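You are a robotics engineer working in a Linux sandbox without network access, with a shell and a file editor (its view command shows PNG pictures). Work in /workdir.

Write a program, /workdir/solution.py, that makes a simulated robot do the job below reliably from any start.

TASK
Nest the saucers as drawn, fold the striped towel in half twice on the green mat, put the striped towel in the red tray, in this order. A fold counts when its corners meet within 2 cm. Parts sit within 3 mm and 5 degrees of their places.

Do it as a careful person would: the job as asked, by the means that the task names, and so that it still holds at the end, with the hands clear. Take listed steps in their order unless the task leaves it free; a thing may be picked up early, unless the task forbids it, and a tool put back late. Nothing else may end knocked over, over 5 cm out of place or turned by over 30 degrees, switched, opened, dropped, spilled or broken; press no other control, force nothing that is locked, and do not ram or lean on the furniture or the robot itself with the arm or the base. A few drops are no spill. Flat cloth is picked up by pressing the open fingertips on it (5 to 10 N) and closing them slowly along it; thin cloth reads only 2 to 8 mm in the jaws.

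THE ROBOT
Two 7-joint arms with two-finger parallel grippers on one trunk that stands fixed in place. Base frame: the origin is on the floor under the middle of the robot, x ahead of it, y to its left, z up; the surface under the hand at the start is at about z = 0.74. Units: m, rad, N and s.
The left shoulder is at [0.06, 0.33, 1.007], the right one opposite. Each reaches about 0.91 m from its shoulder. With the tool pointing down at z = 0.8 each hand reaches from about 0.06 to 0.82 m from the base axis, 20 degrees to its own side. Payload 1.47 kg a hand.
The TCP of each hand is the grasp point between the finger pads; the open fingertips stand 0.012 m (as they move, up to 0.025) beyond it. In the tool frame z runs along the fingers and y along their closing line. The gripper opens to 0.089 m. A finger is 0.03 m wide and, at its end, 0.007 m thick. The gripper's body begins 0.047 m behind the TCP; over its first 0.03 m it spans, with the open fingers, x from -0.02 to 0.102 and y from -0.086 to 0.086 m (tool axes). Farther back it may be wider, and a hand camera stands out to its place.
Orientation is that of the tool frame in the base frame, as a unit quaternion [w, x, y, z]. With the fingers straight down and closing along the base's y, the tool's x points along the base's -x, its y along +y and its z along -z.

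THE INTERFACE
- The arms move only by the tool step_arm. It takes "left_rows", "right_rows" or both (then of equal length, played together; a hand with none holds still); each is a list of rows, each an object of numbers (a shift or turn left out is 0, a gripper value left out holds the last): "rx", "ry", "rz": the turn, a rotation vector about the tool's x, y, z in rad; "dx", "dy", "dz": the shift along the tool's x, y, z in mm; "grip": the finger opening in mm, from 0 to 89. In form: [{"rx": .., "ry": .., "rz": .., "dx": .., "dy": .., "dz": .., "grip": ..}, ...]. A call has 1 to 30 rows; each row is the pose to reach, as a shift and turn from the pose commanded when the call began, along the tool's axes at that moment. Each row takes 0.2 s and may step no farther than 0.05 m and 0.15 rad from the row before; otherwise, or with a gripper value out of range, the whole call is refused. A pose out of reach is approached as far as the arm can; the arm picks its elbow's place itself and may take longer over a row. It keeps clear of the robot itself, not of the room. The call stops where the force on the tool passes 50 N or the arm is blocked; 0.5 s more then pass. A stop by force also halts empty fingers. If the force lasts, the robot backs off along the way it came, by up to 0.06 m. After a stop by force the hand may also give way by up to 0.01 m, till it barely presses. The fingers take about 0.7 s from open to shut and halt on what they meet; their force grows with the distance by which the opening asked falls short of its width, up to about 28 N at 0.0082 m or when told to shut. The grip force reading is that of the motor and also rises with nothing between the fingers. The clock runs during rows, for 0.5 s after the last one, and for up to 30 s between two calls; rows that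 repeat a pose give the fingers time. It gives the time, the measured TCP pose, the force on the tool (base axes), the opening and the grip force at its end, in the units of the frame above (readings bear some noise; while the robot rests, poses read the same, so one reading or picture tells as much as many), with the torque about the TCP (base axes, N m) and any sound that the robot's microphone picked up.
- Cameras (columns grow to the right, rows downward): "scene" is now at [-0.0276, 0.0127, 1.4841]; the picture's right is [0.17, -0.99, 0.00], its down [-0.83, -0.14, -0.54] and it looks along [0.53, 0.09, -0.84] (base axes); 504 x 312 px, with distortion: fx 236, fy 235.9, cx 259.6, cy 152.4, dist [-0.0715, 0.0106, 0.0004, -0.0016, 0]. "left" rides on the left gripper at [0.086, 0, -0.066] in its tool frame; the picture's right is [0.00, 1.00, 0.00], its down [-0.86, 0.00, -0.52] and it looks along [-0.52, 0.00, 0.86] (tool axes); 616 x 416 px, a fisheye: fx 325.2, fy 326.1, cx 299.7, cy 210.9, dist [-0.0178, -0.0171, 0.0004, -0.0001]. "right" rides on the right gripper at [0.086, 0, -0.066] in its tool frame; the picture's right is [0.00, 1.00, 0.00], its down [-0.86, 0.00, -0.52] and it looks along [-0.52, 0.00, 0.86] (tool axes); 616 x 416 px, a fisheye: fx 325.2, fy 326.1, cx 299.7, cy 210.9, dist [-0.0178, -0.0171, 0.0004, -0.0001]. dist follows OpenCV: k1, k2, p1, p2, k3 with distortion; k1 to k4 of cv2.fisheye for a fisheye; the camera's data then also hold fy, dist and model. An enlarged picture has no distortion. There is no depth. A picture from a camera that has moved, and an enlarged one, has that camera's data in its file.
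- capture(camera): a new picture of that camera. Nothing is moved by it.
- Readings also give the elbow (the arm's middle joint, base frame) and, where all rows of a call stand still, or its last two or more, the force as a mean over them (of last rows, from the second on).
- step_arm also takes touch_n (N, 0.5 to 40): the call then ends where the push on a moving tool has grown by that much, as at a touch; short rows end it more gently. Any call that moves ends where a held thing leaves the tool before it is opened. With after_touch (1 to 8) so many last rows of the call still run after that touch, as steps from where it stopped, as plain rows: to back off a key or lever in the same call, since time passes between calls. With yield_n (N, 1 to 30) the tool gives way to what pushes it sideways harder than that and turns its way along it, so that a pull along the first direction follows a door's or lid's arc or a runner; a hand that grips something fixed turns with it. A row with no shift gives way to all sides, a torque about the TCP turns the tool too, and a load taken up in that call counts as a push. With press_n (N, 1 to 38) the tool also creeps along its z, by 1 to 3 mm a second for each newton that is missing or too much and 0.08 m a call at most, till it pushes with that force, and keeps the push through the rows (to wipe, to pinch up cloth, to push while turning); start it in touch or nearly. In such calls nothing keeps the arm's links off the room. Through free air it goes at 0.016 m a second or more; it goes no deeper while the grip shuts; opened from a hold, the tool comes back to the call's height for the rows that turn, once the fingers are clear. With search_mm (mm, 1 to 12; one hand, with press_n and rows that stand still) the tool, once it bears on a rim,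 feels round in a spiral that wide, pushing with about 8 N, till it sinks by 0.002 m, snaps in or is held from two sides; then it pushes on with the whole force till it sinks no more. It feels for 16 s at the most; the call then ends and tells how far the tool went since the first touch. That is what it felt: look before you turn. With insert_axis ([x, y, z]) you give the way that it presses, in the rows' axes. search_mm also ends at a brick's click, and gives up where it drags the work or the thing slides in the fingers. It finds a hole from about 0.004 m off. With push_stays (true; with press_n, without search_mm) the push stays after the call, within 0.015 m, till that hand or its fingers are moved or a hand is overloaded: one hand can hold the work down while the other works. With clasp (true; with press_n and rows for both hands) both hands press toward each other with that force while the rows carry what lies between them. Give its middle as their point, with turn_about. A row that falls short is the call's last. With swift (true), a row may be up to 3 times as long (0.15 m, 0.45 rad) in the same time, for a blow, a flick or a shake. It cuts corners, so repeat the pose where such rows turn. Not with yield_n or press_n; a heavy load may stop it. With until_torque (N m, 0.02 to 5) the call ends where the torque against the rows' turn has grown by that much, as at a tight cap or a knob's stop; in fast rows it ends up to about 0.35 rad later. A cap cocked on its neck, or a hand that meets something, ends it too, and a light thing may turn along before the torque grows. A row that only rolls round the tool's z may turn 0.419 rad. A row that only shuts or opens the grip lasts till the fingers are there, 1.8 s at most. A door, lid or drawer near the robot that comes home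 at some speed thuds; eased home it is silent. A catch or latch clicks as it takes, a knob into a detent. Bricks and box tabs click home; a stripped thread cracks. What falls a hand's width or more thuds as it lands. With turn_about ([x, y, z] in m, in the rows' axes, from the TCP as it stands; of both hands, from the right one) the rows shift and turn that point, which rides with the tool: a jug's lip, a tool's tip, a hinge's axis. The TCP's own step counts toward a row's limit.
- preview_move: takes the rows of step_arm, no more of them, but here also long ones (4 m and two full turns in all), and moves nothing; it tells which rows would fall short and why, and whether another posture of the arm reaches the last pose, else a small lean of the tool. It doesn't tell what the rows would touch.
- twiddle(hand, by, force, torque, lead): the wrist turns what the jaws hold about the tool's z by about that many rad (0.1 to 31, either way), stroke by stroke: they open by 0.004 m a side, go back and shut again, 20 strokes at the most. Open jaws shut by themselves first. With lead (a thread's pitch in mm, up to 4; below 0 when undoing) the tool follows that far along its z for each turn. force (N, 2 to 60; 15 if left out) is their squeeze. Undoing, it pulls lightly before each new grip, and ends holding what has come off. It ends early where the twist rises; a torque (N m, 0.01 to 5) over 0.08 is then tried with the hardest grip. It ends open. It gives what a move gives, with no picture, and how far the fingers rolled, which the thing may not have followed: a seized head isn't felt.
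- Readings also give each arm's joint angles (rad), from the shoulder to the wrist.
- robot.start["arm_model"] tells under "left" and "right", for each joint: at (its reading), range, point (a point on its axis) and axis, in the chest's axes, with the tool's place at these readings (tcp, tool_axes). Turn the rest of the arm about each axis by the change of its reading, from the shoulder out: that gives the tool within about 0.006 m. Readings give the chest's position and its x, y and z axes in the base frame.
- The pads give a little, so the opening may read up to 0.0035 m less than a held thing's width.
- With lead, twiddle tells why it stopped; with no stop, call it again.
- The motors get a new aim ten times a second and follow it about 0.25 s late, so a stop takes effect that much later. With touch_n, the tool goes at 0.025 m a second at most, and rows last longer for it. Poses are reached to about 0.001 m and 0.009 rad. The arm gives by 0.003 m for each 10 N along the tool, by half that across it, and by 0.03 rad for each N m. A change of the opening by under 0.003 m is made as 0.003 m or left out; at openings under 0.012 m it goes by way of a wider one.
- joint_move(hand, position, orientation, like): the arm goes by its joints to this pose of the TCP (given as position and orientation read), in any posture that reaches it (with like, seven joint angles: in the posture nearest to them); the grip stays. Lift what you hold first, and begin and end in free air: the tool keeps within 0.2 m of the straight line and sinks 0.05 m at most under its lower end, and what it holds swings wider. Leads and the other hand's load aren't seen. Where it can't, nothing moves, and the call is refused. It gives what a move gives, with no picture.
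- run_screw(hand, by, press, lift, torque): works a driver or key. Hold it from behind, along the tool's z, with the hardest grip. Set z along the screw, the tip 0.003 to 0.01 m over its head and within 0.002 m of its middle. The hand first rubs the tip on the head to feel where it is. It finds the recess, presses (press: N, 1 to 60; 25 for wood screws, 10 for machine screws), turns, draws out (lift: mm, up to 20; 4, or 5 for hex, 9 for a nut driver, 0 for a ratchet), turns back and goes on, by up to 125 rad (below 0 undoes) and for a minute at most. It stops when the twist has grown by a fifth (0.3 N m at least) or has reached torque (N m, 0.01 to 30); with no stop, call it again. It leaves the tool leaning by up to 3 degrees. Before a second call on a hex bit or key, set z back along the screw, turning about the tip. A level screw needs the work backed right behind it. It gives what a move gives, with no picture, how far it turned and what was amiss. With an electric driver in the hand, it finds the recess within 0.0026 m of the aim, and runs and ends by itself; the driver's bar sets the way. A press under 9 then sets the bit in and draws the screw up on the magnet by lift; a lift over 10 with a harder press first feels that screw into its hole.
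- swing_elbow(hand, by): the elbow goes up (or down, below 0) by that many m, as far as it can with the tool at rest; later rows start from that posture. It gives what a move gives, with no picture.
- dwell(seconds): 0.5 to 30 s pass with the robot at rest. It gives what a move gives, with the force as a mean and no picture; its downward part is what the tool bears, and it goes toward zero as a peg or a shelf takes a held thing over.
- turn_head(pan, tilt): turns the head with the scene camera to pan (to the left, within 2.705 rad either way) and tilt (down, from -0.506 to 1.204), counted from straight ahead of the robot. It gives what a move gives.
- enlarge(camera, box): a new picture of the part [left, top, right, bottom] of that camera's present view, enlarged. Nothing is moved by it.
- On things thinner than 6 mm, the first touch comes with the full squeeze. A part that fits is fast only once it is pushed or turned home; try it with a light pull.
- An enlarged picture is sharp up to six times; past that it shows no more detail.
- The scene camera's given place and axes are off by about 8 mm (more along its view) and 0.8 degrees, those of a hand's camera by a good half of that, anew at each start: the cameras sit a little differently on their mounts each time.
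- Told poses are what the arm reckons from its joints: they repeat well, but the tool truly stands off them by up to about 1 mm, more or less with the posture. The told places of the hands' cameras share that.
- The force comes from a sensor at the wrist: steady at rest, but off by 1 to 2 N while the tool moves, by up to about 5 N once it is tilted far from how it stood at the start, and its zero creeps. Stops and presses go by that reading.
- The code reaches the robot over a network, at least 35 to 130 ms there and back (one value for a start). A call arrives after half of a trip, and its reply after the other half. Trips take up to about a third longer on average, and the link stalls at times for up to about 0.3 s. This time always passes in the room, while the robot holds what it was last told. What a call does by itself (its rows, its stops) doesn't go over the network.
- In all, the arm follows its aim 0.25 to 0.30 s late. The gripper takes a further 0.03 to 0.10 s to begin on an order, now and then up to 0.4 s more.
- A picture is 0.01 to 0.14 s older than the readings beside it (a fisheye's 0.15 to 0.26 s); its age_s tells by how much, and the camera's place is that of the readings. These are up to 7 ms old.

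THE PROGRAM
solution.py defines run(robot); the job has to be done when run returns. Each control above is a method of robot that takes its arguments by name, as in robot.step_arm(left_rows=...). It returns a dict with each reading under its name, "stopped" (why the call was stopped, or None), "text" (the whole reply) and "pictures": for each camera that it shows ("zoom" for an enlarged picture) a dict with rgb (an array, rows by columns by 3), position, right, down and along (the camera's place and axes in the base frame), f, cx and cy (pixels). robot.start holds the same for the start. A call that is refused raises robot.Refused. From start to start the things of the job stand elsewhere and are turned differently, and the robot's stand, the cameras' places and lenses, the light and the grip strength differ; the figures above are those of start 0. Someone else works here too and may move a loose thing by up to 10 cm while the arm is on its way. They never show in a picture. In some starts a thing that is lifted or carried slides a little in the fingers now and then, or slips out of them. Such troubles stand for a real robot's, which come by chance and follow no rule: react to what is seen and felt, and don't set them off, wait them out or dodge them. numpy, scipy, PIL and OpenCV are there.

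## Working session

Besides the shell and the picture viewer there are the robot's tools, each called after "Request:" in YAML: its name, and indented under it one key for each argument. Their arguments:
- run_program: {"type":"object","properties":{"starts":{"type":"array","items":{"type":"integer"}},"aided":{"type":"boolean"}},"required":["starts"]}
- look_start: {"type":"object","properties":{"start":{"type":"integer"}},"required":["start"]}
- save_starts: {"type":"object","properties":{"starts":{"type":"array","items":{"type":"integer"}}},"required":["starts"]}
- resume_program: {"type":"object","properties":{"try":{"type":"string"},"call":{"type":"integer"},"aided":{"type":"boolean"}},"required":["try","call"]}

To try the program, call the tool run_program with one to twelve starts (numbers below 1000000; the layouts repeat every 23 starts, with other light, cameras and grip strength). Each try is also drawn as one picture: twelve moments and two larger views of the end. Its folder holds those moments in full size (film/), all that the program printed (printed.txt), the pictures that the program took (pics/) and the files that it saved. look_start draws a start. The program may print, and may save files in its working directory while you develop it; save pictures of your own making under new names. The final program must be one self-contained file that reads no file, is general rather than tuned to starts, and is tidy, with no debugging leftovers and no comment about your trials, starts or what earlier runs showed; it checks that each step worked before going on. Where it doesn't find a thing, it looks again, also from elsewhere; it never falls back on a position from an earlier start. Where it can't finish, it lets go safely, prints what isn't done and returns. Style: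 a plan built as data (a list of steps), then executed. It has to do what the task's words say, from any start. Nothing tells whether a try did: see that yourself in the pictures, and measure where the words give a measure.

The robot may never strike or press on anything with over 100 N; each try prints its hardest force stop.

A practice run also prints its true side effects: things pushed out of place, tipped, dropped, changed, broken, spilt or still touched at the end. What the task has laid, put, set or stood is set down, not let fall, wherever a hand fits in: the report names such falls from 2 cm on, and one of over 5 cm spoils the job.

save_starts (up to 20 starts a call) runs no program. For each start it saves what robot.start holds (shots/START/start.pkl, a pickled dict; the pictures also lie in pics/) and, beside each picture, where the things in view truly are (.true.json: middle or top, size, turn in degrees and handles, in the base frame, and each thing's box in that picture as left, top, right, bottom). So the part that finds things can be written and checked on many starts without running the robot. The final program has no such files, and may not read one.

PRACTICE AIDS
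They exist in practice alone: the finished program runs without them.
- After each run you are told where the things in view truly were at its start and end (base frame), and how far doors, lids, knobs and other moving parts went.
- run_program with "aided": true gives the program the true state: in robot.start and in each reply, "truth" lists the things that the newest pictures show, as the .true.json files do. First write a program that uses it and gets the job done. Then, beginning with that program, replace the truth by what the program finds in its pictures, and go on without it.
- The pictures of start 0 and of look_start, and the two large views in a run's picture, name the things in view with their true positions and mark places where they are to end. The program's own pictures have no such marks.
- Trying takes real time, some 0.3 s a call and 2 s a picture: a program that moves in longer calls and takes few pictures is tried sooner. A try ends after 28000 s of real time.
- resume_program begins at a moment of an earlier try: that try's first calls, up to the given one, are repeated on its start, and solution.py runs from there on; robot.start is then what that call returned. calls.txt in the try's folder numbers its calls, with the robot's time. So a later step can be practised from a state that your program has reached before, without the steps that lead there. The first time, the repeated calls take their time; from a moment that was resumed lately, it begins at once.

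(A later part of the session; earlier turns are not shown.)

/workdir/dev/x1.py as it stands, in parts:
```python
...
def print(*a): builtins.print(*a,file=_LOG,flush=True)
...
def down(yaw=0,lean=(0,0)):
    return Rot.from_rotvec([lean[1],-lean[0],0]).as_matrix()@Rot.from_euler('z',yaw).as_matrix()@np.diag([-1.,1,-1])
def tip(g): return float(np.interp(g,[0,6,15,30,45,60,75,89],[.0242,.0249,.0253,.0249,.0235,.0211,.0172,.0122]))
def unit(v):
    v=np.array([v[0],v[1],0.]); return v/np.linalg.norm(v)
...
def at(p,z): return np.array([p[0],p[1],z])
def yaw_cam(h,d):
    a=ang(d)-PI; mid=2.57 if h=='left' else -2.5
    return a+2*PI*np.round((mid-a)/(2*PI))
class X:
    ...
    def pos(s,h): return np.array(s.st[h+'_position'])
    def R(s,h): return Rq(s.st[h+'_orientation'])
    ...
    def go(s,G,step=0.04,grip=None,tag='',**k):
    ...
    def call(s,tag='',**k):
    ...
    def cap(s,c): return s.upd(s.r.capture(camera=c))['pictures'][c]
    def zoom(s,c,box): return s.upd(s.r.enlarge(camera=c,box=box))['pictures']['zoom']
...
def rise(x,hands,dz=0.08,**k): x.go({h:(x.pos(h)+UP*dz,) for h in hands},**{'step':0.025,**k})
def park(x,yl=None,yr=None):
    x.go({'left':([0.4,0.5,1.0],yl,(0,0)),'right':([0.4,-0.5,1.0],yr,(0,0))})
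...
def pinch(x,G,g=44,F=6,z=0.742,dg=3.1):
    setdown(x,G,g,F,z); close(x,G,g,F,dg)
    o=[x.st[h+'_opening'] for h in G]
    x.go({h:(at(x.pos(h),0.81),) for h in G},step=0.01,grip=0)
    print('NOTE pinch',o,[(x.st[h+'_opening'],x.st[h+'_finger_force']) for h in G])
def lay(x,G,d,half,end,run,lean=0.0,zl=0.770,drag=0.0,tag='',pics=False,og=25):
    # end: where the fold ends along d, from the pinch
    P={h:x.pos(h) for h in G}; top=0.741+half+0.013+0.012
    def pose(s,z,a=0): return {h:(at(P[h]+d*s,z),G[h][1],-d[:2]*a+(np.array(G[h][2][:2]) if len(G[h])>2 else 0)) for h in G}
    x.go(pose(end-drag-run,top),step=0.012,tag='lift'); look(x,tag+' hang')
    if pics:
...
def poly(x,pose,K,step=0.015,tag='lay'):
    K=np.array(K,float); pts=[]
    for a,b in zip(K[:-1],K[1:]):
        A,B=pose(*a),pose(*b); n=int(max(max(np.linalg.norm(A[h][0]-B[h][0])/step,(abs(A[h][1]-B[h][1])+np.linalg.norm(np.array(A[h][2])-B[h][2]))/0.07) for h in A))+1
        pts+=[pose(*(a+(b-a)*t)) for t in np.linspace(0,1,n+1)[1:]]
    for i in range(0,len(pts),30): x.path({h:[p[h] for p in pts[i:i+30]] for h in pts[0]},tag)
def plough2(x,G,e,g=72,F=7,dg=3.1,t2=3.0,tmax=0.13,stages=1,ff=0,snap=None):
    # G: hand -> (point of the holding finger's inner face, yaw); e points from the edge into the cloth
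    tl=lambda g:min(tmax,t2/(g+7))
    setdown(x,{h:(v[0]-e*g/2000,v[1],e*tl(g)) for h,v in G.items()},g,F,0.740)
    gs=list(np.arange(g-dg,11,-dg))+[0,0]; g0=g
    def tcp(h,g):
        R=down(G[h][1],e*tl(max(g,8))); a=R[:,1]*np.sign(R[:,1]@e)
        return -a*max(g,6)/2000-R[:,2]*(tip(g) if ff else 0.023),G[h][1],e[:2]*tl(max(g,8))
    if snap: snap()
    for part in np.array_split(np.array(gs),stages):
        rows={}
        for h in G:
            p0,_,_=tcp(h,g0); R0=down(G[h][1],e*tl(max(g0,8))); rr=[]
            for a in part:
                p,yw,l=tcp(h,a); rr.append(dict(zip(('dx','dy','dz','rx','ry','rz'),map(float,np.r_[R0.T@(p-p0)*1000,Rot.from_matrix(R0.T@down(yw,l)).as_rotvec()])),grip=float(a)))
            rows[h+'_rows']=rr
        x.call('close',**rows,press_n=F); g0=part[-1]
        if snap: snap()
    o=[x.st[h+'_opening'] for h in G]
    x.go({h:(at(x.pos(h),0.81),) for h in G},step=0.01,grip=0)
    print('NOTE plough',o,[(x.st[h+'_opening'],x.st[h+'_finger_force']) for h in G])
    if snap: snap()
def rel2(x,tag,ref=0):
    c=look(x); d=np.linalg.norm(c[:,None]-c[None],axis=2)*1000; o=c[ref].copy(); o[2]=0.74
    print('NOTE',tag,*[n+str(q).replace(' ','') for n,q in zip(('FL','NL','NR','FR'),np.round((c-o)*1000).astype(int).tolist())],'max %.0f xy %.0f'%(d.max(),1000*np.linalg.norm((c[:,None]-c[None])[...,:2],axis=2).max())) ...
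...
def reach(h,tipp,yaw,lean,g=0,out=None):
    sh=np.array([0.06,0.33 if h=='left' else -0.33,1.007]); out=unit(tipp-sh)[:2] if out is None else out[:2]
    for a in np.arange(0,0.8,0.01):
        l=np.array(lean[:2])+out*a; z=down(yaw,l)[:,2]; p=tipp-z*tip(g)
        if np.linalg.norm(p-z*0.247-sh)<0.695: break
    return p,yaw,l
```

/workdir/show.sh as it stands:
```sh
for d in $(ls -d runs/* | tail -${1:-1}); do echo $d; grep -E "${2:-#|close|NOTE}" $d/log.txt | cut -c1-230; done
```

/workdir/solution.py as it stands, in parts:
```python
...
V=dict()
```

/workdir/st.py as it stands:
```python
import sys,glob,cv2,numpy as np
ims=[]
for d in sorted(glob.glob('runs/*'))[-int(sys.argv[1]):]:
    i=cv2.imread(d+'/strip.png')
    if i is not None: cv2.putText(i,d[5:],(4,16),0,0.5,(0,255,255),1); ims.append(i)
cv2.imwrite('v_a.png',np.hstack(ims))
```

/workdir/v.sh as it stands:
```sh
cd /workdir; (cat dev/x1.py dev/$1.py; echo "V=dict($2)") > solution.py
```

```bash
cd /workdir; cat shots/6/pics/000_scene.true.json | head -c 5000; ls shots/6/pics; cat dev/e33.py | head -30
```

```text
{"time_s": 0.0, "things": [{"name": "blue mixing saucer", "centre": [0.29, -0.413, 0.753], "size": [0.058, 0.058, 0.018], "yaw": 78.0, "tilt": 12, "foot_top_z": [0.738, 0.769], "box": [410, 183, 432, 204]}, {"name": "green mixing saucer", "centre": [0.463, -0.311, 0.755], "size": [0.058, 0.058, 0.018], "yaw": -106.0, "tilt": 0, "foot_top_z": [0.746, 0.764], "box": [368, 130, 387, 147]}, {"name": "yellow mixing saucer", "centre": [0.37, -0.28, 0.755], "size": [0.058, 0.058, 0.018], "yaw": -143.0, "tilt": 0, "foot_top_z": [0.746, 0.764], "box": [360, 154, 382, 174]}, {"name": "orange mixing saucer", "centre": [0.528, -0.409, 0.754], "size": [0.058, 0.058, 0.018], "yaw": 123.0, "tilt": 14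, "foot_top_z": [0.736, 0.773], "box": [397, 116, 414, 132]}, {"name": "red mixing saucer", "centre": [0.392, -0.403, 0.755], "size": [0.058, 0.058, 0.018], "yaw": 78.0, "tilt": 0, "foot_top_z": [0.746, 0.764], "box": [400, 152, 422, 171]}, {"name": "saucer lid", "centre": [0.248, -0.294, 0.76], "size": [0.057, 0.057, 0.029], "yaw": 140.0, "tilt": 0, "foot_top_z": [0.746, 0.775], "box": [369, 194, 391, 215]}, {"name": "striped towel", "centre": [0.306, 0.424, 0.728], "corners": [[0.178, 0.246, 0.684], [0.431, 0.212, 0.744], [0.482, 0.558, 0.664], [0.173, 0.559, 0.721]], "top_z": 0.745, "own_corners": [[0.482, 0.558, 0.664], [0.184, 0.556, 0.632], [0.178, 0.246, 0.684], [0.431, 0.212, 0.744]], "lies_open": 0.78, "box": [81, 120, 210, 220]}, {"name": "green mat", "top": [0.425, 0.05, 0.74], "size": [0.48, 0.4], "yaw": -90.0}, {"name": "linen tray", "top": [0.625, 0.425, 0.744], "size": [0.204, 0.264], "yaw": -90.0}, {"name": "saucer board", "centre": [0.425, -0.305, 0.743], "size": [0.2, 0.37, 0.006], "yaw": -90.0, "tilt": 0, "foot_top_z": [0.74, 0.746], "box": [340, 102, 419, 213]}, {"name": "saucer stand", "centre": [0.555, -0.257, 0.753], "size": [0.084, 0.084, 0.014], "yaw": -90.0, "tilt": 0, "foot_top_z": [0.746, 0.76], "box": [344, 103, 370, 126]}, {"name": "red tray", "centre": [0.625, 0.425, 0.752], "size": [0.21, 0.27, 0.025], "yaw": -90.0, "tilt": 0, "foot_top_z": [0.74, 0.765], "box": [118, 56, 197, 119]}]}000_left.json
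000_left.png
000_left.true.json
000_right.json
000_right.png
000_right.true.json
000_scene.json
000_scene.png
000_scene.true.json
EX=np.array([1.,0,0]); EY=np.array([0,1.,0])
def onmat(x):
    m=mat(x); FL,NL,NR,FR=look(x); e=unit(FR-NR); u=np.array([-e[1],e[0],0])
    p=FR-e*0.15+u*0.03; cx=min(max(m[0]-0.045,0.46),m[0]+0.04); q=np.array([cx,np.clip(0,m[1]-0.025,m[1]+0.025)-0.18,0])
    setdown(x,{'right':(p,yaw_cam('right',u))},89,6); z=x.pos('right')[2]
    k=p+(q-p)*np.array([1,0.55,0])
    x.go({'right':(at(k,z),-PI/2)},step=0.02,press_n=6); x.go({'right':(at(q,z),-PI/2)},step=0.02,press_n=6); rise(x,['right'],0.12)
def fold1(x,v):
    m=mat(x); sg=v['sg']; far,near=('left','right') if sg<0 else ('right','left')
    park(x,*[yaw_cam(h,EX if h==far else -EX) for h in HANDS])
    c=look(x,'flat'); a0,a1,b0,b1=frame(c,'x'); u=unit(a1+b1-a0-b0); e=unit(a0+a1-b0-b1); fi=v['fi']
    G={far:((a0+a1)/2-e*fi,yaw_cam(far,e)),near:((b0+b1)/2+e*0.025,yaw_cam(near,-e))}
    l=np.linalg.norm(reach(far,at(G[far][0],0.742),G[far][1],(0,0),out=e)[2])
    G[far]=(*G[far],e*l); pinch(x,G)
    P={h:x.pos(h)+x.R(h)[:,2]*0.024 for h in G}; z0=P[near][2]-0.74; C=(P[far]+P[near])/2; th=ang(P[far]-P[near]); half=(0.275-fi)/2; h0=np.linalg.norm(P[far]-P[near])/2
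    cx=min(max(m[0]-0.045,0.46),m[0]+0.04)-(fi-0.025)/2
    def pose(y,z,a,cx,r,hf):
        ee=np.array([np.cos(r),np.sin(r),0])
        return {h:reach(h,np.array([cx,y,0.74+z])+ee*k*hf,yaw_cam(h,ee*k),-EY*sg*a,out=EX) for h,k in ((far,1),(near,-1))}
    y0=-sg*0.09; y1=y0+sg*v['run']
    poly(x,pose,[(C[1],z0,0,C[0],th,h0),(C[1],0.15,0,C[0],th,h0),((C[1]+y0)/2,0.222,0,cx,0,half),(y0,0.222,0,cx,0,half)],step=0.015)
    poly(x,pose,[(y0,0.222,0,cx,0,half),(y0+sg*0.01,0.205,0,cx,0,half),(y1,0.008,v['ll'],cx,0,half)],step=0.012); print('NOTE lean',round(l,2),x.state(far)[2])
    x.call('open',**{h+'_rows':[{'grip':25}]*2 for h in G}); x.go({h:(x.pos(h)-x.R(h)[:,2]*0.07,) for h in G},step=0.02)
    park(x,yaw_cam('left',EY),yaw_cam('right',-EY)); return rel2(x,'f1')
def fold2(x,v):
    m=mat(x); FL,NL,NR,FR=look(x); e=unit(FL+FR-NL-NR); u=np.array([-e[1],e[0],0]); o=(NL+NR)/2
    op,cl=('right','left') if v['sg']>0 else ('left','right'); w=u*v['sg']; d=v['d']/1000
    G={op:(o+w*v['io']/1000+e*d,yaw_cam(op,-w)),cl:(o+w*v['ic']/1000+e*(d-0.006),yaw_cam(cl,w))}
    plough2(x,G,e,v['d']+12,v['F'],t2=v['t2'],tmax=v['tmax']); ims=[x.zoom(op,[190,150,410,330])['rgb']]
    P={h:x.pos(h)+x.R(h)[:,2]*0.024 for h in HANDS}; C=(P['left']+P['right'])/2; th=ang(e); half=np.linalg.norm(P['left']-P['right'])/2; sk=(P['left']-P['right'])@e/2
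```

```bash
cd /workdir; for d in runs/043* runs/045* runs/046*; do echo $d; grep -E " (press|close) |NOTE plough" $d/log.txt | tail -5 | cut -c1-150; done
```

```text
runs/043_start6
105.0 close left [0.5158, 0.1929, 0.7665] F [3.8, 0.5, 7.7] T [0.12, -0.2, -0.06] op 0.0204 1.9 
105.0 close right [0.5333, 0.0503, 0.7659] F [2.5, -0.1, 6.6] T [-0.1, -0.08, -0.04] op 0.018 2.0 
107.2 close left [0.5077, 0.1919, 0.7659] F [1.8, -0.3, 6.2] T [0.04, -0.03, -0.01] op 0.0072 6.6 
107.2 close right [0.5263, 0.0507, 0.7655] F [2.3, 0.6, 6.8] T [-0.06, -0.01, 0.01] op 0.0032 27.7 
NOTE plough [0.0032, 0.0072] [(0.0032, 28.0), (0.0068, 5.3)]
runs/045_start13
76.0 press left [0.3249, 0.0373, 0.7647] F [-1.3, 2.1, 5.9] T [0.08, 0.14, -0.03] op 0.048 1.6 
76.0 press right [0.3171, -0.1084, 0.7647] F [-1.4, -1.4, 5.2] T [-0.03, 0.19, 0.02] op 0.048 1.7 
79.3 close left [0.3437, 0.0374, 0.7692] F [-2.5, 1.5, 9.4] T [-0.04, -0.04, -0.03] op 0.0064 15.1 
79.3 close right [0.3355, -0.1088, 0.7674] F [-2.7, 0.0, 7.4] T [-0.07, -0.02, -0.02] op 0.0064 8.6 
NOTE plough [0.0064, 0.0064] [(0.0036, 8.4), (0.002, 24.2)]
runs/045_start18
83.2 press left [0.3972, 0.0395, 0.7651] F [-2.0, 2.5, 7.4] T [0.01, 0.19, -0.05] op 0.0481 1.6 
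83.2 press right [0.3899, -0.1088, 0.7647] F [-1.9, -1.4, 5.4] T [-0.07, 0.2, 0.02] op 0.0481 1.3 
86.5 close left [0.416, 0.0392, 0.7663] F [-2.5, -0.7, 6.0] T [0.02, -0.06, 0.02] op 0.0067 11.7 
86.5 close right [0.4087, -0.1086, 0.7658] F [-1.7, 1.2, 5.0] T [0.03, -0.03, -0.01] op 0.0063 11.1 
NOTE plough [0.0067, 0.0063] [(0.0063, 9.8), (0.0061, 10.9)]
runs/045_start21
71.8 press left [0.4006, 0.0374, 0.7647] F [-1.8, 1.7, 7.2] T [0.17, 0.24, -0.01] op 0.0472 1.8 
71.8 press right [0.3866, -0.1102, 0.7645] F [-1.5, -1.5, 6.5] T [-0.04, 0.21, 0.04] op 0.048 1.1 
75.5 close left [0.4186, 0.0367, 0.7662] F [-2.9, 0.0, 5.3] T [0.02, 0.09, 0.01] op 0.0104 26.9 
75.5 close right [0.4052, -0.1114, 0.7657] F [-2.1, 0.1, 5.5] T [0.0, 0.0, 0.0] op 0.0064 14.1 
NOTE plough [0.0104, 0.0064] [(0.0104, 26.7), (0.0064, 14.2)]
runs/045_start6
74.4 press left [0.3313, 0.0351, 0.7648] F [-1.1, 1.5, 5.5] T [0.1, 0.17, -0.02] op 0.0468 1.3 
74.4 press right [0.3121, -0.1118, 0.7644] F [-1.4, -1.1, 3.3] T [0.02, 0.11, 0.05] op 0.048 0.9 
77.6 close left [0.3491, 0.0329, 0.7661] F [-2.5, -0.1, 5.8] T [0.05, -0.05, 0.01] op 0.006 11.5 
77.6 close right [0.3303, -0.1129, 0.7661] F [-0.4, 0.7, 1.9] T [0.0, 0.01, 0.01] op 0.0064 9.9 
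NOTE plough [0.006, 0.0064] [(0.006, 11.0), (0.0064, 9.9)]
runs/046_start18
72.5 press left [0.3929, 0.0635, 0.7653] F [-1.1, 2.1, 6.8] T [0.08, 0.18, -0.03] op 0.0456 0.9 
72.5 press right [0.4056, -0.0831, 0.7649] F [-2.0, -3.0, 6.6] T [-0.16, 0.2, 0.03] op 0.0456 1.2 
76.1 close left [0.4105, 0.0642, 0.7669] F [-0.9, 0.6, 6.3] T [0.04, -0.03, 0.01] op 0.0023 27.5 
76.1 close right [0.4229, -0.0814, 0.766] F [-2.1, 0.0, 5.5] T [-0.01, 0.01, -0.01] op 0.0023 28.0 
NOTE plough [0.0023, 0.0023] [(0.0023, 27.6), (0.0023, 27.6)]
runs/046_start21
27.6 press left [0.4031, -0.1351, 0.7642] F [-2.3, 1.3, 7.1] T [0.06, 0.11, -0.04] op 0.0436 1.3 
27.6 press right [0.6586, -0.1268, 0.7642] F [-4.0, -0.8, 7.8] T [-0.14, 0.08, -0.04] op 0.0436 0.6 
30.6 close left [0.4036, -0.1197, 0.7657] F [0.6, -2.4, 5.0] T [0.04, 0.02, 0.02] op 0.0027 2.7 
30.6 close right [0.6589, -0.1102, 0.7656] F [-1.3, -2.2, 6.4] T [0.0, -0.06, -0.01] op 0.0032 4.1 
NOTE plough [0.0027, 0.0032] [(0.0027, 2.6), (0.0032, 4.1)]
runs/046_start6
70.3 press left [0.3128, 0.0573, 0.765] F [-0.8, 1.7, 6.2] T [0.07, 0.16, -0.02] op 0.0456 1.0 
70.3 press right [0.3277, -0.0872, 0.7649] F [-1.5, -1.5, 4.0] T [-0.01, 0.13, 0.07] op 0.0448 1.0 
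73.8 close left [0.3304, 0.0575, 0.7664] F [-1.8, -0.3, 5.0] T [-0.02, 0.02, 0.0] op 0.0024 27.7 
73.8 close right [0.345, -0.0856, 0.7662] F [-1.4, 0.0, 4.1] T [0.01, 0.03, 0.03] op 0.0032 27.8 
NOTE plough [0.0032, 0.0024] [(0.0032, 27.8), (0.0024, 28.7)]
```

```bash
cd /workdir; cut -c1-110 runs/046_start18/calls.txt | sed -n 28,46p; cut -c1-110 runs/046_start6/calls.txt | sed -n 30,42p; nproc; free -g | head -2
```

```text
28 65.9 s step_arm
29 66.0 s enlarge
30 66.2 s enlarge
31 66.3 s enlarge
32 69.4 s step_arm
33 70.8 s step_arm
34 72.5 s step_arm
35 76.1 s step_arm
36 78.0 s step_arm
37 78.1 s enlarge
38 81.6 s step_arm
39 88.8 s step_arm
40 89.0 s enlarge
41 95.7 s step_arm
42 95.8 s enlarge
43 97.1 s step_arm
44 98.2 s step_arm
45 98.3 s enlarge
46 102.7 s step_arm
30 62.6 s enlarge
31 62.7 s enlarge
32 66.7 s step_arm
33 68.7 s step_arm
34 70.3 s step_arm
35 73.8 s step_arm
36 75.4 s step_arm
37 75.5 s enlarge
38 79.0 s step_arm
39 85.5 s step_arm
40 85.6 s enlarge
41 91.8 s step_arm
42 91.9 s enlarge
2
               total        used        free      shared  buff/cache   available
Mem:               3           0           3           0           0           3
```

```bash
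cd /workdir; cat > dev/e35.py <<'E'
EX=np.array([1.,0,0]); EY=np.array([0,1.,0])
def flip2(x,v,ims):
    FL,NL,NR,FR=rel2(x,'f1'); e=unit(FL+FR-NL-NR); u=np.array([-e[1],e[0],0]); o=(NL+NR)/2; d=v['d']/1000
    G={'right':(o+u*v['io']/1000+e*d,yaw_cam('right',-u)),'left':(o+u*v['ic']/1000+e*(d-0.006),yaw_cam('left',u))}
    plough2(x,G,e,v['d']+12,v['F'],t2=v['t2'],tmax=v['tmax']); ims.append(x.zoom('right',[190,150,410,330])['rgb'])
    P={h:x.pos(h)+x.R(h)[:,2]*0.024 for h in HANDS}
    def pose(s,z,a=0): return {h:reach(h,at(P[h]+e*s,0.74+z),G[h][1],e[:2]*a,out=EX) for h in G}
    S=((FL+FR)/2-P['right'])@e-v['short']/1000; H=0.10; l=v['lean']
    poly(x,pose,[(0,.046,0.12),(0.04,H*0.85,0),(S/2,H,-0.1),(S-0.05,H*0.75,-l*0.7),(S-0.01,0.03,-l),(S,0.012,-l)],step=0.012); rel2(x,'down')
    x.call('open',**{h+'_rows':[{'grip':30}]*2 for h in HANDS})
    poly(x,pose,[(S,0.012,-l),(S,0.011,0.1),(S+0.06,0.009,0.1)],step=0.008); rise(x,HANDS,0.04); ims.append(x.zoom('right',[150,110,450,350])['rgb'])
    park(x); rel2(x,'free'); ims.append(x.zoom('scene',[190,80,350,210])['rgb'])
def main(robot):
    v=dict(io=22,ic=168,d=33,F=7,t2=3.3,tmax=0.15,lean=0.5,short=30)
    k=int(np.argmin(np.abs(np.array(V['T'])-robot.start['time']))); v.update(V['S'][k]); print('NOTE',V['S'][k])
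    x=X(robot); x.cap('scene'); ims=[]
    flip2(x,v,ims)
    cv2.imwrite('strip.png',np.vstack([cv2.resize((255*(i/255.)**0.7).astype(np.uint8),(220,176),interpolation=cv2.INTER_AREA) for i in ims])[...,::-1])
E
sh v.sh e35 "T=[66.0,66.2,66.3],S=[dict(F=14,t2=2.4),dict(F=14,t2=2.4,io=48,ic=178),dict(F=7,t2=2.4,io=48,ic=178)]"
```

```text
(no output)
```

Request:
resume_program:
  try: "046_start18"
  call: 29
  aided: true

```text
start 18: the program ran to its end; ended at 96 s after 17 calls; force stops 0; side effects: none; picture: runs/047_start18/film.png
truly, at the start (base frame, m): blue mixing saucer middle [0.681, -0.308, 0.755], turned -4.0 degrees; green mixing saucer middle [0.431, -0.349, 0.755], turned -90.0 degrees; yellow mixing saucer middle [0.552, -0.143, 0.753], turned 69.0 degrees; orange mixing saucer middle [0.608, -0.303, 0.755], turned -90.0 degrees; red mixing saucer middle [0.521, -0.284, 0.755], turned -11.0 degrees; saucer lid middle [0.41, -0.181, 0.76], turned -141.0 degrees; striped towel middle [0.456, 0.402, 0.738], its own corners [[0.626, 0.605, 0.741], [0.329, 0.624, 0.723], [0.325, 0.209, 0.691], [0.587, 0.184, 0.744]], 95% lying open; green mat top [0.575, 0.1, 0.74], turned -90.0 degrees; linen tray top [0.775, 0.475, 0.744], turned -90.0 degrees; saucer board middle [0.575, -0.255, 0.743], turned -90.0 degrees; saucer stand middle [0.705, -0.207, 0.753], turned -90.0 degrees
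truly, at the end (base frame, m): blue mixing saucer middle [0.681, -0.308, 0.755], turned -4.0 degrees; green mixing saucer middle [0.431, -0.349, 0.755], turned -90.0 degrees; yellow mixing saucer middle [0.552, -0.143, 0.753], turned 69.0 degrees; orange mixing saucer middle [0.608, -0.303, 0.755], turned -90.0 degrees; red mixing saucer middle [0.521, -0.284, 0.755], turned -11.0 degrees; saucer lid middle [0.41, -0.181, 0.76], turned -141.0 degrees; striped towel middle [0.669, 0.022, 0.747], its own corners [[0.695, -0.094, 0.741], [0.704, -0.077, 0.76], [0.72, -0.093, 0.751], [0.691, -0.093, 0.75]], 23% lying open; green mat top [0.575, 0.1, 0.74], turned -90.0 degrees; linen tray top [0.775, 0.475, 0.744], turned -90.0 degrees; saucer board middle [0.575, -0.255, 0.743], turned -90.0 degrees
```

Request:
resume_program:
  try: "046_start18"
  call: 30
  aided: true

```text
start 18: the program ran to its end; ended at 95 s after 17 calls; force stops 0; side effects: none; picture: runs/048_start18/film.png
truly, at the start (base frame, m): blue mixing saucer middle [0.681, -0.308, 0.755], turned -4.0 degrees; green mixing saucer middle [0.431, -0.349, 0.755], turned -90.0 degrees; yellow mixing saucer middle [0.552, -0.143, 0.753], turned 69.0 degrees; orange mixing saucer middle [0.608, -0.303, 0.755], turned -90.0 degrees; red mixing saucer middle [0.521, -0.284, 0.755], turned -11.0 degrees; saucer lid middle [0.41, -0.181, 0.76], turned -141.0 degrees; striped towel middle [0.456, 0.402, 0.738], its own corners [[0.626, 0.605, 0.741], [0.329, 0.624, 0.723], [0.325, 0.209, 0.691], [0.587, 0.184, 0.744]], 95% lying open; green mat top [0.575, 0.1, 0.74], turned -90.0 degrees; linen tray top [0.775, 0.475, 0.744], turned -90.0 degrees; saucer board middle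 [0.575, -0.255, 0.743], turned -90.0 degrees; saucer stand middle [0.705, -0.207, 0.753], turned -90.0 degrees
truly, at the end (base frame, m): blue mixing saucer middle [0.681, -0.308, 0.755], turned -4.0 degrees; green mixing saucer middle [0.431, -0.349, 0.755], turned -90.0 degrees; yellow mixing saucer middle [0.552, -0.143, 0.753], turned 69.0 degrees; orange mixing saucer middle [0.608, -0.303, 0.755], turned -90.0 degrees; red mixing saucer middle [0.521, -0.284, 0.755], turned -11.0 degrees; saucer lid middle [0.41, -0.181, 0.76], turned -141.0 degrees; striped towel middle [0.628, 0.005, 0.746], its own corners [[0.688, -0.093, 0.741], [0.711, -0.084, 0.755], [0.706, -0.098, 0.743], [0.687, -0.091, 0.744]], 27% lying open; green mat top [0.575, 0.1, 0.74], turned -90.0 degrees; linen tray top [0.775, 0.475, 0.744], turned -90.0 degrees; saucer board middle [0.575, -0.255, 0.743], turned -90.0 degrees
```

Request:
resume_program:
  try: "046_start18"
  call: 31
  aided: true

```text
start 18: the program ran to its end; ended at 95 s after 17 calls; force stops 0; side effects: none; picture: runs/049_start18/film.png
truly, at the start (base frame, m): blue mixing saucer middle [0.681, -0.308, 0.755], turned -4.0 degrees; green mixing saucer middle [0.431, -0.349, 0.755], turned -90.0 degrees; yellow mixing saucer middle [0.552, -0.143, 0.753], turned 69.0 degrees; orange mixing saucer middle [0.608, -0.303, 0.755], turned -90.0 degrees; red mixing saucer middle [0.521, -0.284, 0.755], turned -11.0 degrees; saucer lid middle [0.41, -0.181, 0.76], turned -141.0 degrees; striped towel middle [0.456, 0.402, 0.738], its own corners [[0.626, 0.605, 0.741], [0.329, 0.624, 0.723], [0.325, 0.209, 0.691], [0.587, 0.184, 0.744]], 95% lying open; green mat top [0.575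, 0.1, 0.74], turned -90.0 degrees; linen tray top [0.775, 0.475, 0.744], turned -90.0 degrees; saucer board middle [0.575, -0.255, 0.743], turned -90.0 degrees; saucer stand middle [0.705, -0.207, 0.753], turned -90.0 degrees
truly, at the end (base frame, m): blue mixing saucer middle [0.681, -0.308, 0.755], turned -4.0 degrees; green mixing saucer middle [0.431, -0.349, 0.755], turned -90.0 degrees; yellow mixing saucer middle [0.552, -0.143, 0.753], turned 69.0 degrees; orange mixing saucer middle [0.608, -0.303, 0.755], turned -90.0 degrees; red mixing saucer middle [0.521, -0.284, 0.755], turned -11.0 degrees; saucer lid middle [0.41, -0.181, 0.76], turned -141.0 degrees; striped towel middle [0.622, 0.011, 0.746], its own corners [[0.689, -0.087, 0.741], [0.704, -0.076, 0.759], [0.696, -0.094, 0.749], [0.688, -0.083, 0.744]], 28% lying open; green mat top [0.575, 0.1, 0.74], turned -90.0 degrees; linen tray top [0.775, 0.475, 0.744], turned -90.0 degrees; saucer board middle [0.575, -0.255, 0.743], turned -90.0 degrees
```

```bash
cd /workdir; sh show.sh 3 "#|NOTE|press|close"; python3 st.py 3
```

```text
runs/047_start18
NOTE {'F': 14, 't2': 2.4}
NOTE f1 FL[0,0,1] NL[-298,-7,1] NR[-289,-9,1] FR[-1,15,3] max 298 xy 298
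73.3 press left [0.3928, 0.0636, 0.7643] F [-4.2, 1.7, 13.5] T [0.03, 0.3, -0.02] op 0.0464 2.8 
73.3 press right [0.406, -0.0822, 0.7644] F [-2.7, -4.4, 13.7] T [-0.08, 0.23, 0.06] op 0.0464 2.9 
76.5 close left [0.4092, 0.0625, 0.7659] F [-5.9, -0.9, 13.0] T [0.02, 0.11, 0.03] op 0.0063 6.6 
76.5 close right [0.4207, -0.0795, 0.7659] F [-6.4, -0.3, 13.2] T [-0.08, 0.15, -0.06] op 0.0088 13.7 
NOTE plough [0.0088, 0.0063] [(0.0061, 6.6), (0.0053, 3.5)]
NOTE down FL[0,0,1] NL[-27,12,7] NR[-18,-3,32] FR[-4,2,6] max 36 xy 30
NOTE free FL[0,0,1] NL[9,17,20] NR[25,1,11] FR[-4,1,10] max 29 xy 29
runs/048_start18
NOTE {'F': 14, 't2': 2.4, 'io': 48, 'ic': 178}
NOTE f1 FL[0,0,1] NL[-298,-7,1] NR[-289,-9,1] FR[-1,15,3] max 298 xy 298
72.7 press left [0.392, 0.0732, 0.7643] F [-1.9, 1.4, 13.1] T [0.07, 0.37, -0.01] op 0.0464 3.1 
72.7 press right [0.4049, -0.0566, 0.7642] F [-4.0, -4.4, 14.0] T [-0.07, 0.37, 0.08] op 0.0464 3.5 
76.0 close left [0.4096, 0.0737, 0.7659] F [-0.3, 1.5, 10.6] T [-0.08, -0.09, 0.04] op 0.0032 28.0 
76.0 close right [0.4196, -0.0537, 0.7658] F [-7.6, -1.3, 14.1] T [-0.14, 0.25, 0.0] op 0.0076 7.9 
NOTE plough [0.0076, 0.0032] [(0.0071, 7.0), (0.0027, 27.7)]
NOTE down FL[0,0,1] NL[-44,15,20] NR[-39,5,38] FR[-1,14,5] max 54 xy 46
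NOTE free FL[0,0,1] NL[23,9,15] NR[18,-5,3] FR[-1,2,4] max 28 xy 25
runs/049_start18
NOTE {'F': 7, 't2': 2.4, 'io': 48, 'ic': 178}
NOTE f1 FL[0,0,1] NL[-298,-7,1] NR[-289,-9,1] FR[-1,15,3] max 298 xy 298
74.3 press left [0.3914, 0.0738, 0.7646] F [-1.1, 0.7, 6.7] T [-0.01, 0.18, -0.01] op 0.046 1.5 
74.3 press right [0.4053, -0.056, 0.7644] F [-2.2, -1.8, 5.8] T [-0.03, 0.11, 0.01] op 0.0456 1.1 
77.4 close left [0.4085, 0.0736, 0.766] F [-1.5, -0.8, 5.2] T [-0.05, -0.05, 0.01] op 0.0067 5.6 
77.4 close right [0.4219, -0.0547, 0.766] F [-2.5, 0.2, 4.8] T [0.02, 0.08, 0.0] op 0.008 6.9 
NOTE plough [0.008, 0.0067] [(0.008, 6.3), (0.0032, 28.0)]
NOTE down FL[0,0,1] NL[-35,9,18] NR[-33,-5,31] FR[-3,13,5] max 45 xy 36
NOTE free FL[0,0,1] NL[15,11,19] NR[7,-7,9] FR[-1,4,4] max 26 xy 20
```

View /workdir/v_a.png

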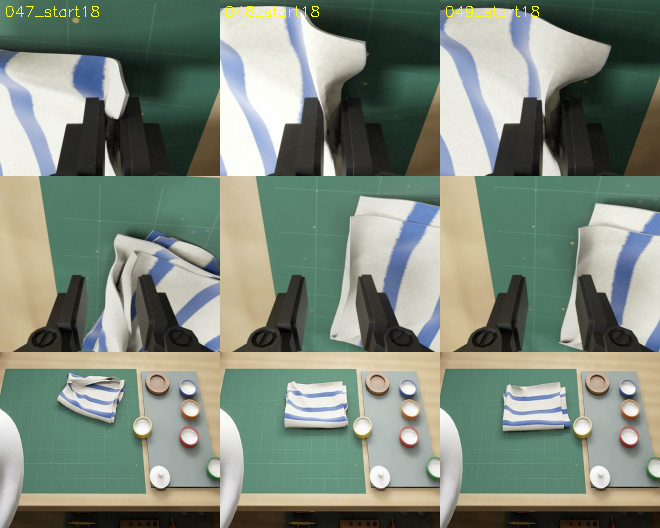

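```bash
cd /workdir; cat > dev/e36.py <<'E'
EX=np.array([1.,0,0]); EY=np.array([0,1.,0])
def fpose(G,e,g):
    # pose that puts the inner lower edge of the outer finger at (s,z) from the point G[h][0]
    def pose(s,z,a=0):
        out={}
        for h,(p,yw) in G.items():
            R=down(yw,e[:2]*a); y=R[:,1]*np.sign(R[:,1]@e)
            out[h]=(at(p+e*s/1000,0.74+z/1000)+y*g/2000-R[:,2]*tip(g),yw,e[:2]*a)
        return out
    return pose
def main(robot):
    v=dict(io=22,ic=168,g=70,a=0.06,p=10,F=3,way=[(6,12,.1),(14,24,.15),(24,30,.15)],dn=(28,6,.1))
    k=int(np.argmin(np.abs(np.array(V['T'])-robot.start['time']))); v.update(V['S'][k]); print('NOTE',V['S'][k])
    x=X(robot); x.cap('scene'); ims=[]
    FL,NL,NR,FR=rel2(x,'f1'); e=unit(FL+FR-NL-NR); u=np.array([-e[1],e[0],0]); o=NL if NL@e<NR@e else NR
    G={'right':(o+u*v['io']/1000,yaw_cam('right',-u)),'left':(o+u*v['ic']/1000-e*0.006,yaw_cam('left',u))}
    g=v['g']; pose=fpose(G,e,g); a=v['a']; p=v['p']
    def snap(t): ims.append(x.zoom('right',[170,130,430,338])['rgb']); rel2(x,t)
    x.go(pose(-10,60,a),grip=g); x.go(pose(-10,3,a),step=0.02); x.call('press',**{h+'_rows':[{}]*5 for h in G},press_n=v['F'])
    dz={h:x.pos(h)[2]-pose(-10,0,a)[h][0][2] for h in G}; print('NOTE dz',dz)
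    x.go({h:(x.pos(h)+e*(p+10)/1000,) for h in G},step=0.004,press_n=v['F']); snap('push')
    cur=(p,0,a)
    for w in v['way']+[v['dn']]:
        nx=(p+w[0],w[1],w[2]); poly(x,pose,[cur,nx],step=0.004); cur=nx; snap(str(w))
    x.call('close',**{h+'_rows':[{'grip':a} for a in (50,30,15,0,0)] for h in G}); snap('closed')
    print('NOTE op',[(x.st[h+'_opening'],x.st[h+'_finger_force']) for h in G])
    cv2.imwrite('strip.png',np.vstack([cv2.resize((255*(i/255.)**0.7).astype(np.uint8),(200,160),interpolation=cv2.INTER_AREA) for i in ims])[...,::-1])
E
sh v.sh e36 "T=[66.0,66.2,66.3],S=[dict(),dict(p=4,way=[(8,8,.2),(16,18,.35),(26,26,.4)],dn=(36,8,.4)),dict(p=20,way=[(5,14,.2),(10,28,.3),(20,40,.3)],dn=(26,10,.3))]"
```

```text
(no output)
```

Request:
resume_program:
  try: "046_start18"
  call: 29
  aided: true

```text
start 18: the program ran to its end; ended at 97 s after 23 calls; force stops 0; side effects: brush towel is still touched; picture: runs/050_start18/film.png
truly, at the start (base frame, m): blue mixing saucer middle [0.681, -0.308, 0.755], turned -4.0 degrees; green mixing saucer middle [0.431, -0.349, 0.755], turned -90.0 degrees; yellow mixing saucer middle [0.552, -0.143, 0.753], turned 69.0 degrees; orange mixing saucer middle [0.608, -0.303, 0.755], turned -90.0 degrees; red mixing saucer middle [0.521, -0.284, 0.755], turned -11.0 degrees; saucer lid middle [0.41, -0.181, 0.76], turned -141.0 degrees; striped towel middle [0.456, 0.402, 0.738], its own corners [[0.626, 0.605, 0.741], [0.329, 0.624, 0.723], [0.325, 0.209, 0.691], [0.587, 0.184, 0.744]], 95% lying open; green mat top [0.575, 0.1, 0.74], turned -90.0 degrees; linen tray top [0.775, 0.475, 0.744], turned -90.0 degrees; saucer board middle [0.575, -0.255, 0.743], turned -90.0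 degrees; saucer stand middle [0.705, -0.207, 0.753], turned -90.0 degrees
truly, at the end (base frame, m): blue mixing saucer middle [0.681, -0.308, 0.755], turned -4.0 degrees; green mixing saucer middle [0.431, -0.349, 0.755], turned -90.0 degrees; yellow mixing saucer middle [0.552, -0.143, 0.753], turned 69.0 degrees; orange mixing saucer middle [0.608, -0.303, 0.755], turned -90.0 degrees; red mixing saucer middle [0.521, -0.284, 0.755], turned -11.0 degrees; saucer lid middle [0.41, -0.181, 0.76], turned -141.0 degrees; striped towel middle [0.532, -0.004, 0.744], its own corners [[0.682, -0.099, 0.741], [0.419, -0.096, 0.748], [0.435, -0.108, 0.741], [0.653, -0.106, 0.742]], 41% lying open; green mat top [0.575, 0.1, 0.74], turned -90.0 degrees; linen tray top [0.775, 0.475, 0.744], turned -90.0 degrees; saucer board middle [0.575, -0.255, 0.743], turned -90.0 degrees; saucer stand middle [0.705, -0.207, 0.753], turned -90.0 degrees
```

Request:
resume_program:
  try: "046_start18"
  call: 30
  aided: true

```text
start 18: the program ran to its end; ended at 87 s after 23 calls; force stops 0; side effects: brush towel is still touched; picture: runs/051_start18/film.png
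truly, at the start (base frame, m): blue mixing saucer middle [0.681, -0.308, 0.755], turned -4.0 degrees; green mixing saucer middle [0.431, -0.349, 0.755], turned -90.0 degrees; yellow mixing saucer middle [0.552, -0.143, 0.753], turned 69.0 degrees; orange mixing saucer middle [0.608, -0.303, 0.755], turned -90.0 degrees; red mixing saucer middle [0.521, -0.284, 0.755], turned -11.0 degrees; saucer lid middle [0.41, -0.181, 0.76], turned -141.0 degrees; striped towel middle [0.456, 0.402, 0.738], its own corners [[0.626, 0.605, 0.741], [0.329, 0.624, 0.723], [0.325, 0.209, 0.691], [0.587, 0.184, 0.744]], 95% lying open; green mat top [0.575, 0.1, 0.74], turned -90.0 degrees; linen tray top [0.775, 0.475, 0.744], turned -90.0 degrees; saucer board middle [0.575, -0.255, 0.743], turned -90.0 degrees; saucer stand middle [0.705, -0.207, 0.753], turned -90.0 degrees
truly, at the end (base frame, m): green mixing saucer middle [0.431, -0.349, 0.755], turned -90.0 degrees; yellow mixing saucer middle [0.552, -0.143, 0.753], turned 69.0 degrees; orange mixing saucer middle [0.608, -0.303, 0.755], turned -90.0 degrees; red mixing saucer middle [0.521, -0.284, 0.755], turned -11.0 degrees; saucer lid middle [0.41, -0.181, 0.76], turned -141.0 degrees; striped towel middle [0.543, -0.001, 0.744], its own corners [[0.691, -0.097, 0.741], [0.392, -0.09, 0.747], [0.41, -0.107, 0.754], [0.69, -0.082, 0.743]], 47% lying open; green mat top [0.575, 0.1, 0.74], turned -90.0 degrees; linen tray top [0.775, 0.475, 0.744], turned -90.0 degrees; saucer board middle [0.575, -0.255, 0.743], turned -90.0 degrees; saucer stand middle [0.705, -0.207, 0.753], turned -90.0 degrees
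```

Request:
resume_program:
  try: "046_start18"
  call: 31
  aided: true

```text
start 18: the program ran to its end; ended at 89 s after 23 calls; force stops 0; side effects: none; picture: runs/052_start18/film.png
truly, at the start (base frame, m): blue mixing saucer middle [0.681, -0.308, 0.755], turned -4.0 degrees; green mixing saucer middle [0.431, -0.349, 0.755], turned -90.0 degrees; yellow mixing saucer middle [0.552, -0.143, 0.753], turned 69.0 degrees; orange mixing saucer middle [0.608, -0.303, 0.755], turned -90.0 degrees; red mixing saucer middle [0.521, -0.284, 0.755], turned -11.0 degrees; saucer lid middle [0.41, -0.181, 0.76], turned -141.0 degrees; striped towel middle [0.456, 0.402, 0.738], its own corners [[0.626, 0.605, 0.741], [0.329, 0.624, 0.723], [0.325, 0.209, 0.691], [0.587, 0.184, 0.744]], 95% lying open; green mat top [0.575, 0.1, 0.74], turned -90.0 degrees; linen tray top [0.775, 0.475, 0.744], turned -90.0 degrees; saucer board middle [0.575, -0.255, 0.743], turned -90.0 degrees; saucer stand middle [0.705, -0.207, 0.753], turned -90.0 degrees
truly, at the end (base frame, m): blue mixing saucer middle [0.681, -0.308, 0.755], turned -4.0 degrees; green mixing saucer middle [0.431, -0.349, 0.755], turned -90.0 degrees; yellow mixing saucer middle [0.552, -0.143, 0.753], turned 69.0 degrees; orange mixing saucer middle [0.608, -0.303, 0.755], turned -90.0 degrees; red mixing saucer middle [0.521, -0.284, 0.755], turned -11.0 degrees; saucer lid middle [0.41, -0.181, 0.76], turned -141.0 degrees; striped towel middle [0.543, 0.0, 0.743], its own corners [[0.691, -0.097, 0.741], [0.398, -0.093, 0.743], [0.412, -0.106, 0.741], [0.69, -0.082, 0.743]], 48% lying open; green mat top [0.575, 0.1, 0.74], turned -90.0 degrees; linen tray top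 [0.775, 0.475, 0.744], turned -90.0 degrees; saucer board middle [0.575, -0.255, 0.743], turned -90.0 degrees; saucer stand middle [0.705, -0.207, 0.753], turned -90.0 degrees
```

```bash
cd /workdir; sh show.sh 3 "#|NOTE" | cut -c1-110; python3 st.py 3
```

```text
runs/050_start18
NOTE {}
NOTE f1 FL[0,0,1] NL[-298,-7,1] NR[-289,-9,1] FR[-1,15,3] max 298 xy 298
NOTE dz {'right': np.float64(-6.545021558190811e-05), 'left': np.float64(-0.0001654502155818971)}
NOTE push FL[0,0,1] NL[-288,-3,1] NR[-279,-14,1] FR[-1,15,3] max 288 xy 288
NOTE (6, 12, 0.1) FL[0,0,1] NL[-282,-4,10] NR[-275,-14,1] FR[-1,15,3] max 282 xy 282
NOTE (14, 24, 0.15) FL[0,0,1] NL[-291,-5,3] NR[-279,-13,1] FR[-1,15,3] max 291 xy 291
NOTE (24, 30, 0.15) FL[0,0,1] NL[-291,-4,3] NR[-280,-13,1] FR[-1,15,3] max 291 xy 291
NOTE (28, 6, 0.1) FL[0,0,1] NL[-294,-3,2] NR[-282,-15,1] FR[-1,15,3] max 294 xy 294
NOTE closed FL[0,0,1] NL[-263,3,8] NR[-247,-9,1] FR[-29,-7,2] max 263 xy 263
NOTE op [(0.0071, 6.5), (0.004, 27.7)]
runs/051_start18
NOTE {'p': 4, 'way': [(8, 8, 0.2), (16, 18, 0.35), (26, 26, 0.4)], 'dn': (36, 8, 0.4)}
NOTE f1 FL[0,0,1] NL[-298,-7,1] NR[-289,-9,1] FR[-1,15,3] max 298 xy 298
NOTE dz {'right': np.float64(-6.545021558190811e-05), 'left': np.float64(0.00033454978441815886)}
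NOTE push FL[0,0,1] NL[-293,-6,1] NR[-281,-19,1] FR[-1,15,3] max 293 xy 293
NOTE (8, 8, 0.2) FL[0,0,1] NL[-285,-5,8] NR[-279,-16,1] FR[-1,15,3] max 285 xy 285
NOTE (16, 18, 0.35) FL[0,0,1] NL[-278,-4,17] NR[-279,-20,12] FR[-1,15,3] max 280 xy 280
NOTE (26, 26, 0.4) FL[0,0,1] NL[-297,-4,5] NR[-272,-18,25] FR[-1,15,3] max 297 xy 297
NOTE (36, 8, 0.4) FL[0,0,1] NL[-298,-1,8] NR[-258,-13,14] FR[-1,15,3] max 298 xy 298
NOTE closed FL[0,0,1] NL[-299,7,7] NR[-281,-10,14] FR[-1,15,3] max 299 xy 299
NOTE op [(0.0, 21.8), (0.0017, 27.7)]
runs/052_start18
NOTE {'p': 20, 'way': [(5, 14, 0.2), (10, 28, 0.3), (20, 40, 0.3)], 'dn': (26, 10, 0.3)}
NOTE f1 FL[0,0,1] NL[-298,-7,1] NR[-289,-9,1] FR[-1,15,3] max 298 xy 298
NOTE dz {'right': np.float64(0.00023454978441816987), 'left': np.float64(0.00023454978441816987)}
NOTE push FL[0,0,1] NL[-279,-4,1] NR[-269,-16,1] FR[-1,15,3] max 279 xy 279
NOTE (5, 14, 0.2) FL[0,0,1] NL[-273,-3,13] NR[-267,-14,2] FR[-1,15,3] max 273 xy 273
NOTE (10, 28, 0.3) FL[0,0,1] NL[-286,-3,3] NR[-270,-16,1] FR[-1,15,3] max 286 xy 286
NOTE (20, 40, 0.3) FL[0,0,1] NL[-286,-3,3] NR[-270,-16,1] FR[-1,15,3] max 286 xy 286
NOTE (26, 10, 0.3) FL[0,0,1] NL[-286,-3,3] NR[-270,-16,1] FR[-1,15,3] max 286 xy 286
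NOTE closed FL[0,0,1] NL[-293,4,3] NR[-279,-9,1] FR[-1,15,3] max 293 xy 293
NOTE op [(0.0, 22.0), (0.0, 22.1)]
```

View /workdir/v_a.png

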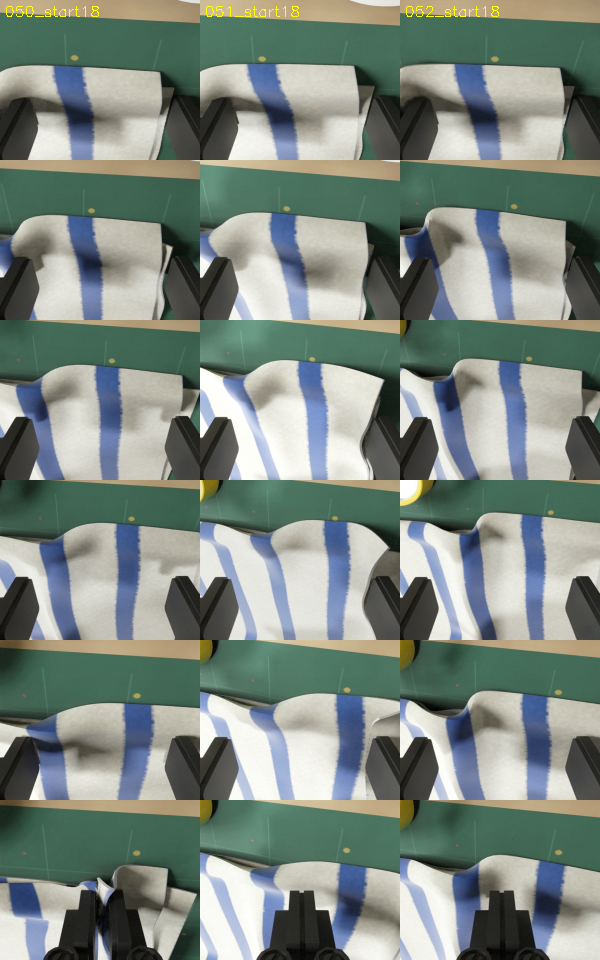

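```bash
cd /workdir; cut -c1-60 runs/046_start6/calls.txt | sed -n 27,31p; cat > dev/e37.py <<'E'
EX=np.array([1.,0,0]); EY=np.array([0,1.,0])
def flip2(x,v,ims):
    FL,NL,NR,FR=rel2(x,'f1',1); e=-unit(FL+FR-NL-NR); u=-np.array([-e[1],e[0],0]); o=(FL+FR)/2; d=v['d']/1000
    G={'right':(o+u*v['io']/1000+e*d,yaw_cam('right',-u)),'left':(o+u*v['ic']/1000+e*d,yaw_cam('left',u))}
    plough2(x,G,e,v['d']+12,v['F'],t2=v['t2'],tmax=v['tmax'],pleat=v['pleat']); ims.append(x.zoom('right',[170,130,430,338])['rgb'])
    P={h:x.pos(h)+x.R(h)[:,2]*0.024 for h in HANDS}
    def pose(s,z,a=0): return {h:(at(P[h]+e*s,0.74+z)-down(G[h][1],e[:2]*a)[:,2]*0.024,G[h][1],e[:2]*a) for h in G}
    S=((NL+NR)/2-P['right'])@e-v['short']/1000; H=0.10; l=v['lean']; zr=v['zr']
    poly(x,pose,[(0,P['right'][2]-0.74,-0.1),(0.04,H*0.85,-0.1),(S/2,H,-0.3),(S-0.05,H*0.75,-l*0.8),(S-0.01,zr+0.018,-l),(S,zr,-l)],step=0.012); rel2(x,'down',1); ims.append(x.zoom('right',[170,130,430,338])['rgb'])
    x.call('open',**{h+'_rows':[{'grip':v['og']}]*2 for h in HANDS}); ims.append(x.zoom('right',[170,130,430,338])['rgb'])
    if v['sweep']: poly(x,pose,[(S,zr,-l),(S,0.011,0.1),(S+0.06,0.009,0.1)],step=0.008); rise(x,HANDS,0.04)
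    else: poly(x,pose,[(S,zr,-l),(S+0.045,zr+0.004,-l),(S+0.06,zr+0.03,-l)],step=0.008)
    ims.append(x.zoom('right',[150,110,450,350])['rgb'])
    park(x); rel2(x,'free',1); ims.append(x.zoom('scene',[190,130,350,250])['rgb'])
def main(robot):
    v=dict(io=22,ic=168,d=33,F=8,t2=2.5,tmax=0.15,lean=0.65,short=24,pleat=0.65,zr=0.022,sweep=0,og=25)
    k=int(np.argmin(np.abs(np.array(V['T'])-robot.start['time']))); v.update(V['S'][k]); print('NOTE',V['S'][k])
    x=X(robot); x.cap('scene'); ims=[]
    flip2(x,v,ims)
    cv2.imwrite('strip.png',np.vstack([cv2.resize((255*(i/255.)**0.7).astype(np.uint8),(220,176),interpolation=cv2.INTER_AREA) for i in ims])[...,::-1])
E
python3 - <<'E'
s=open('/workdir/dev/x1.py').read()
s=s.replace("stages=1,ff=0,snap=None):","stages=1,ff=0,snap=None,pleat=0):")
s=s.replace("""    o=[x.st[h+'_opening'] for h in G]
    x.go({h:(at(x.pos(h),0.81),) for h in G},step=0.01,grip=0)
    print('NOTE plough',o,[(x.st[h+'_opening'],x.st[h+'_finger_force']) for h in G])
    if snap: snap()""","""    o=[x.st[h+'_opening'] for h in G]
    if pleat:
        P={h:x.pos(h)+x.R(h)[:,2]*0.024 for h in G}
        def pose(z,a): return {h:(P[h]+UP*(z+0.011*(abs(np.sin(a))-np.sin(tmax))*(abs(a)>tmax))-down(G[h][1],e[:2]*a)[:,2]*0.024,G[h][1],e[:2]*a) for h in G}
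        poly(x,pose,[(0,tmax),(0.002,0),(0.003,-pleat)],tag='pleat'); poly(x,pose,[(0.003,-pleat),(0.02,-pleat/2),(0.044,-0.1)],step=0.01)
    else: x.go({h:(at(x.pos(h),0.81),) for h in G},step=0.01,grip=0)
    print('NOTE plough',o,[(x.st[h+'_opening'],x.st[h+'_finger_force']) for h in G])
    if snap: snap()""")
open('/workdir/dev/x1.py','w').write(s)
E
sh v.sh e37 "T=[62.4,62.6,62.7],S=[dict(),dict(pleat=0),dict(zr=0.04,short=20)]"
```

```text
27 58.6 s step_arm
28 62.4 s step_arm
29 62.5 s enlarge
30 62.6 s enlarge
31 62.7 s enlarge
```

```bash
cd /workdir; sh v.sh e37 "T=[62.5,62.6,62.7],S=[dict(),dict(pleat=0),dict(zr=0.04,short=20)]"
```

```text
(no output)
```

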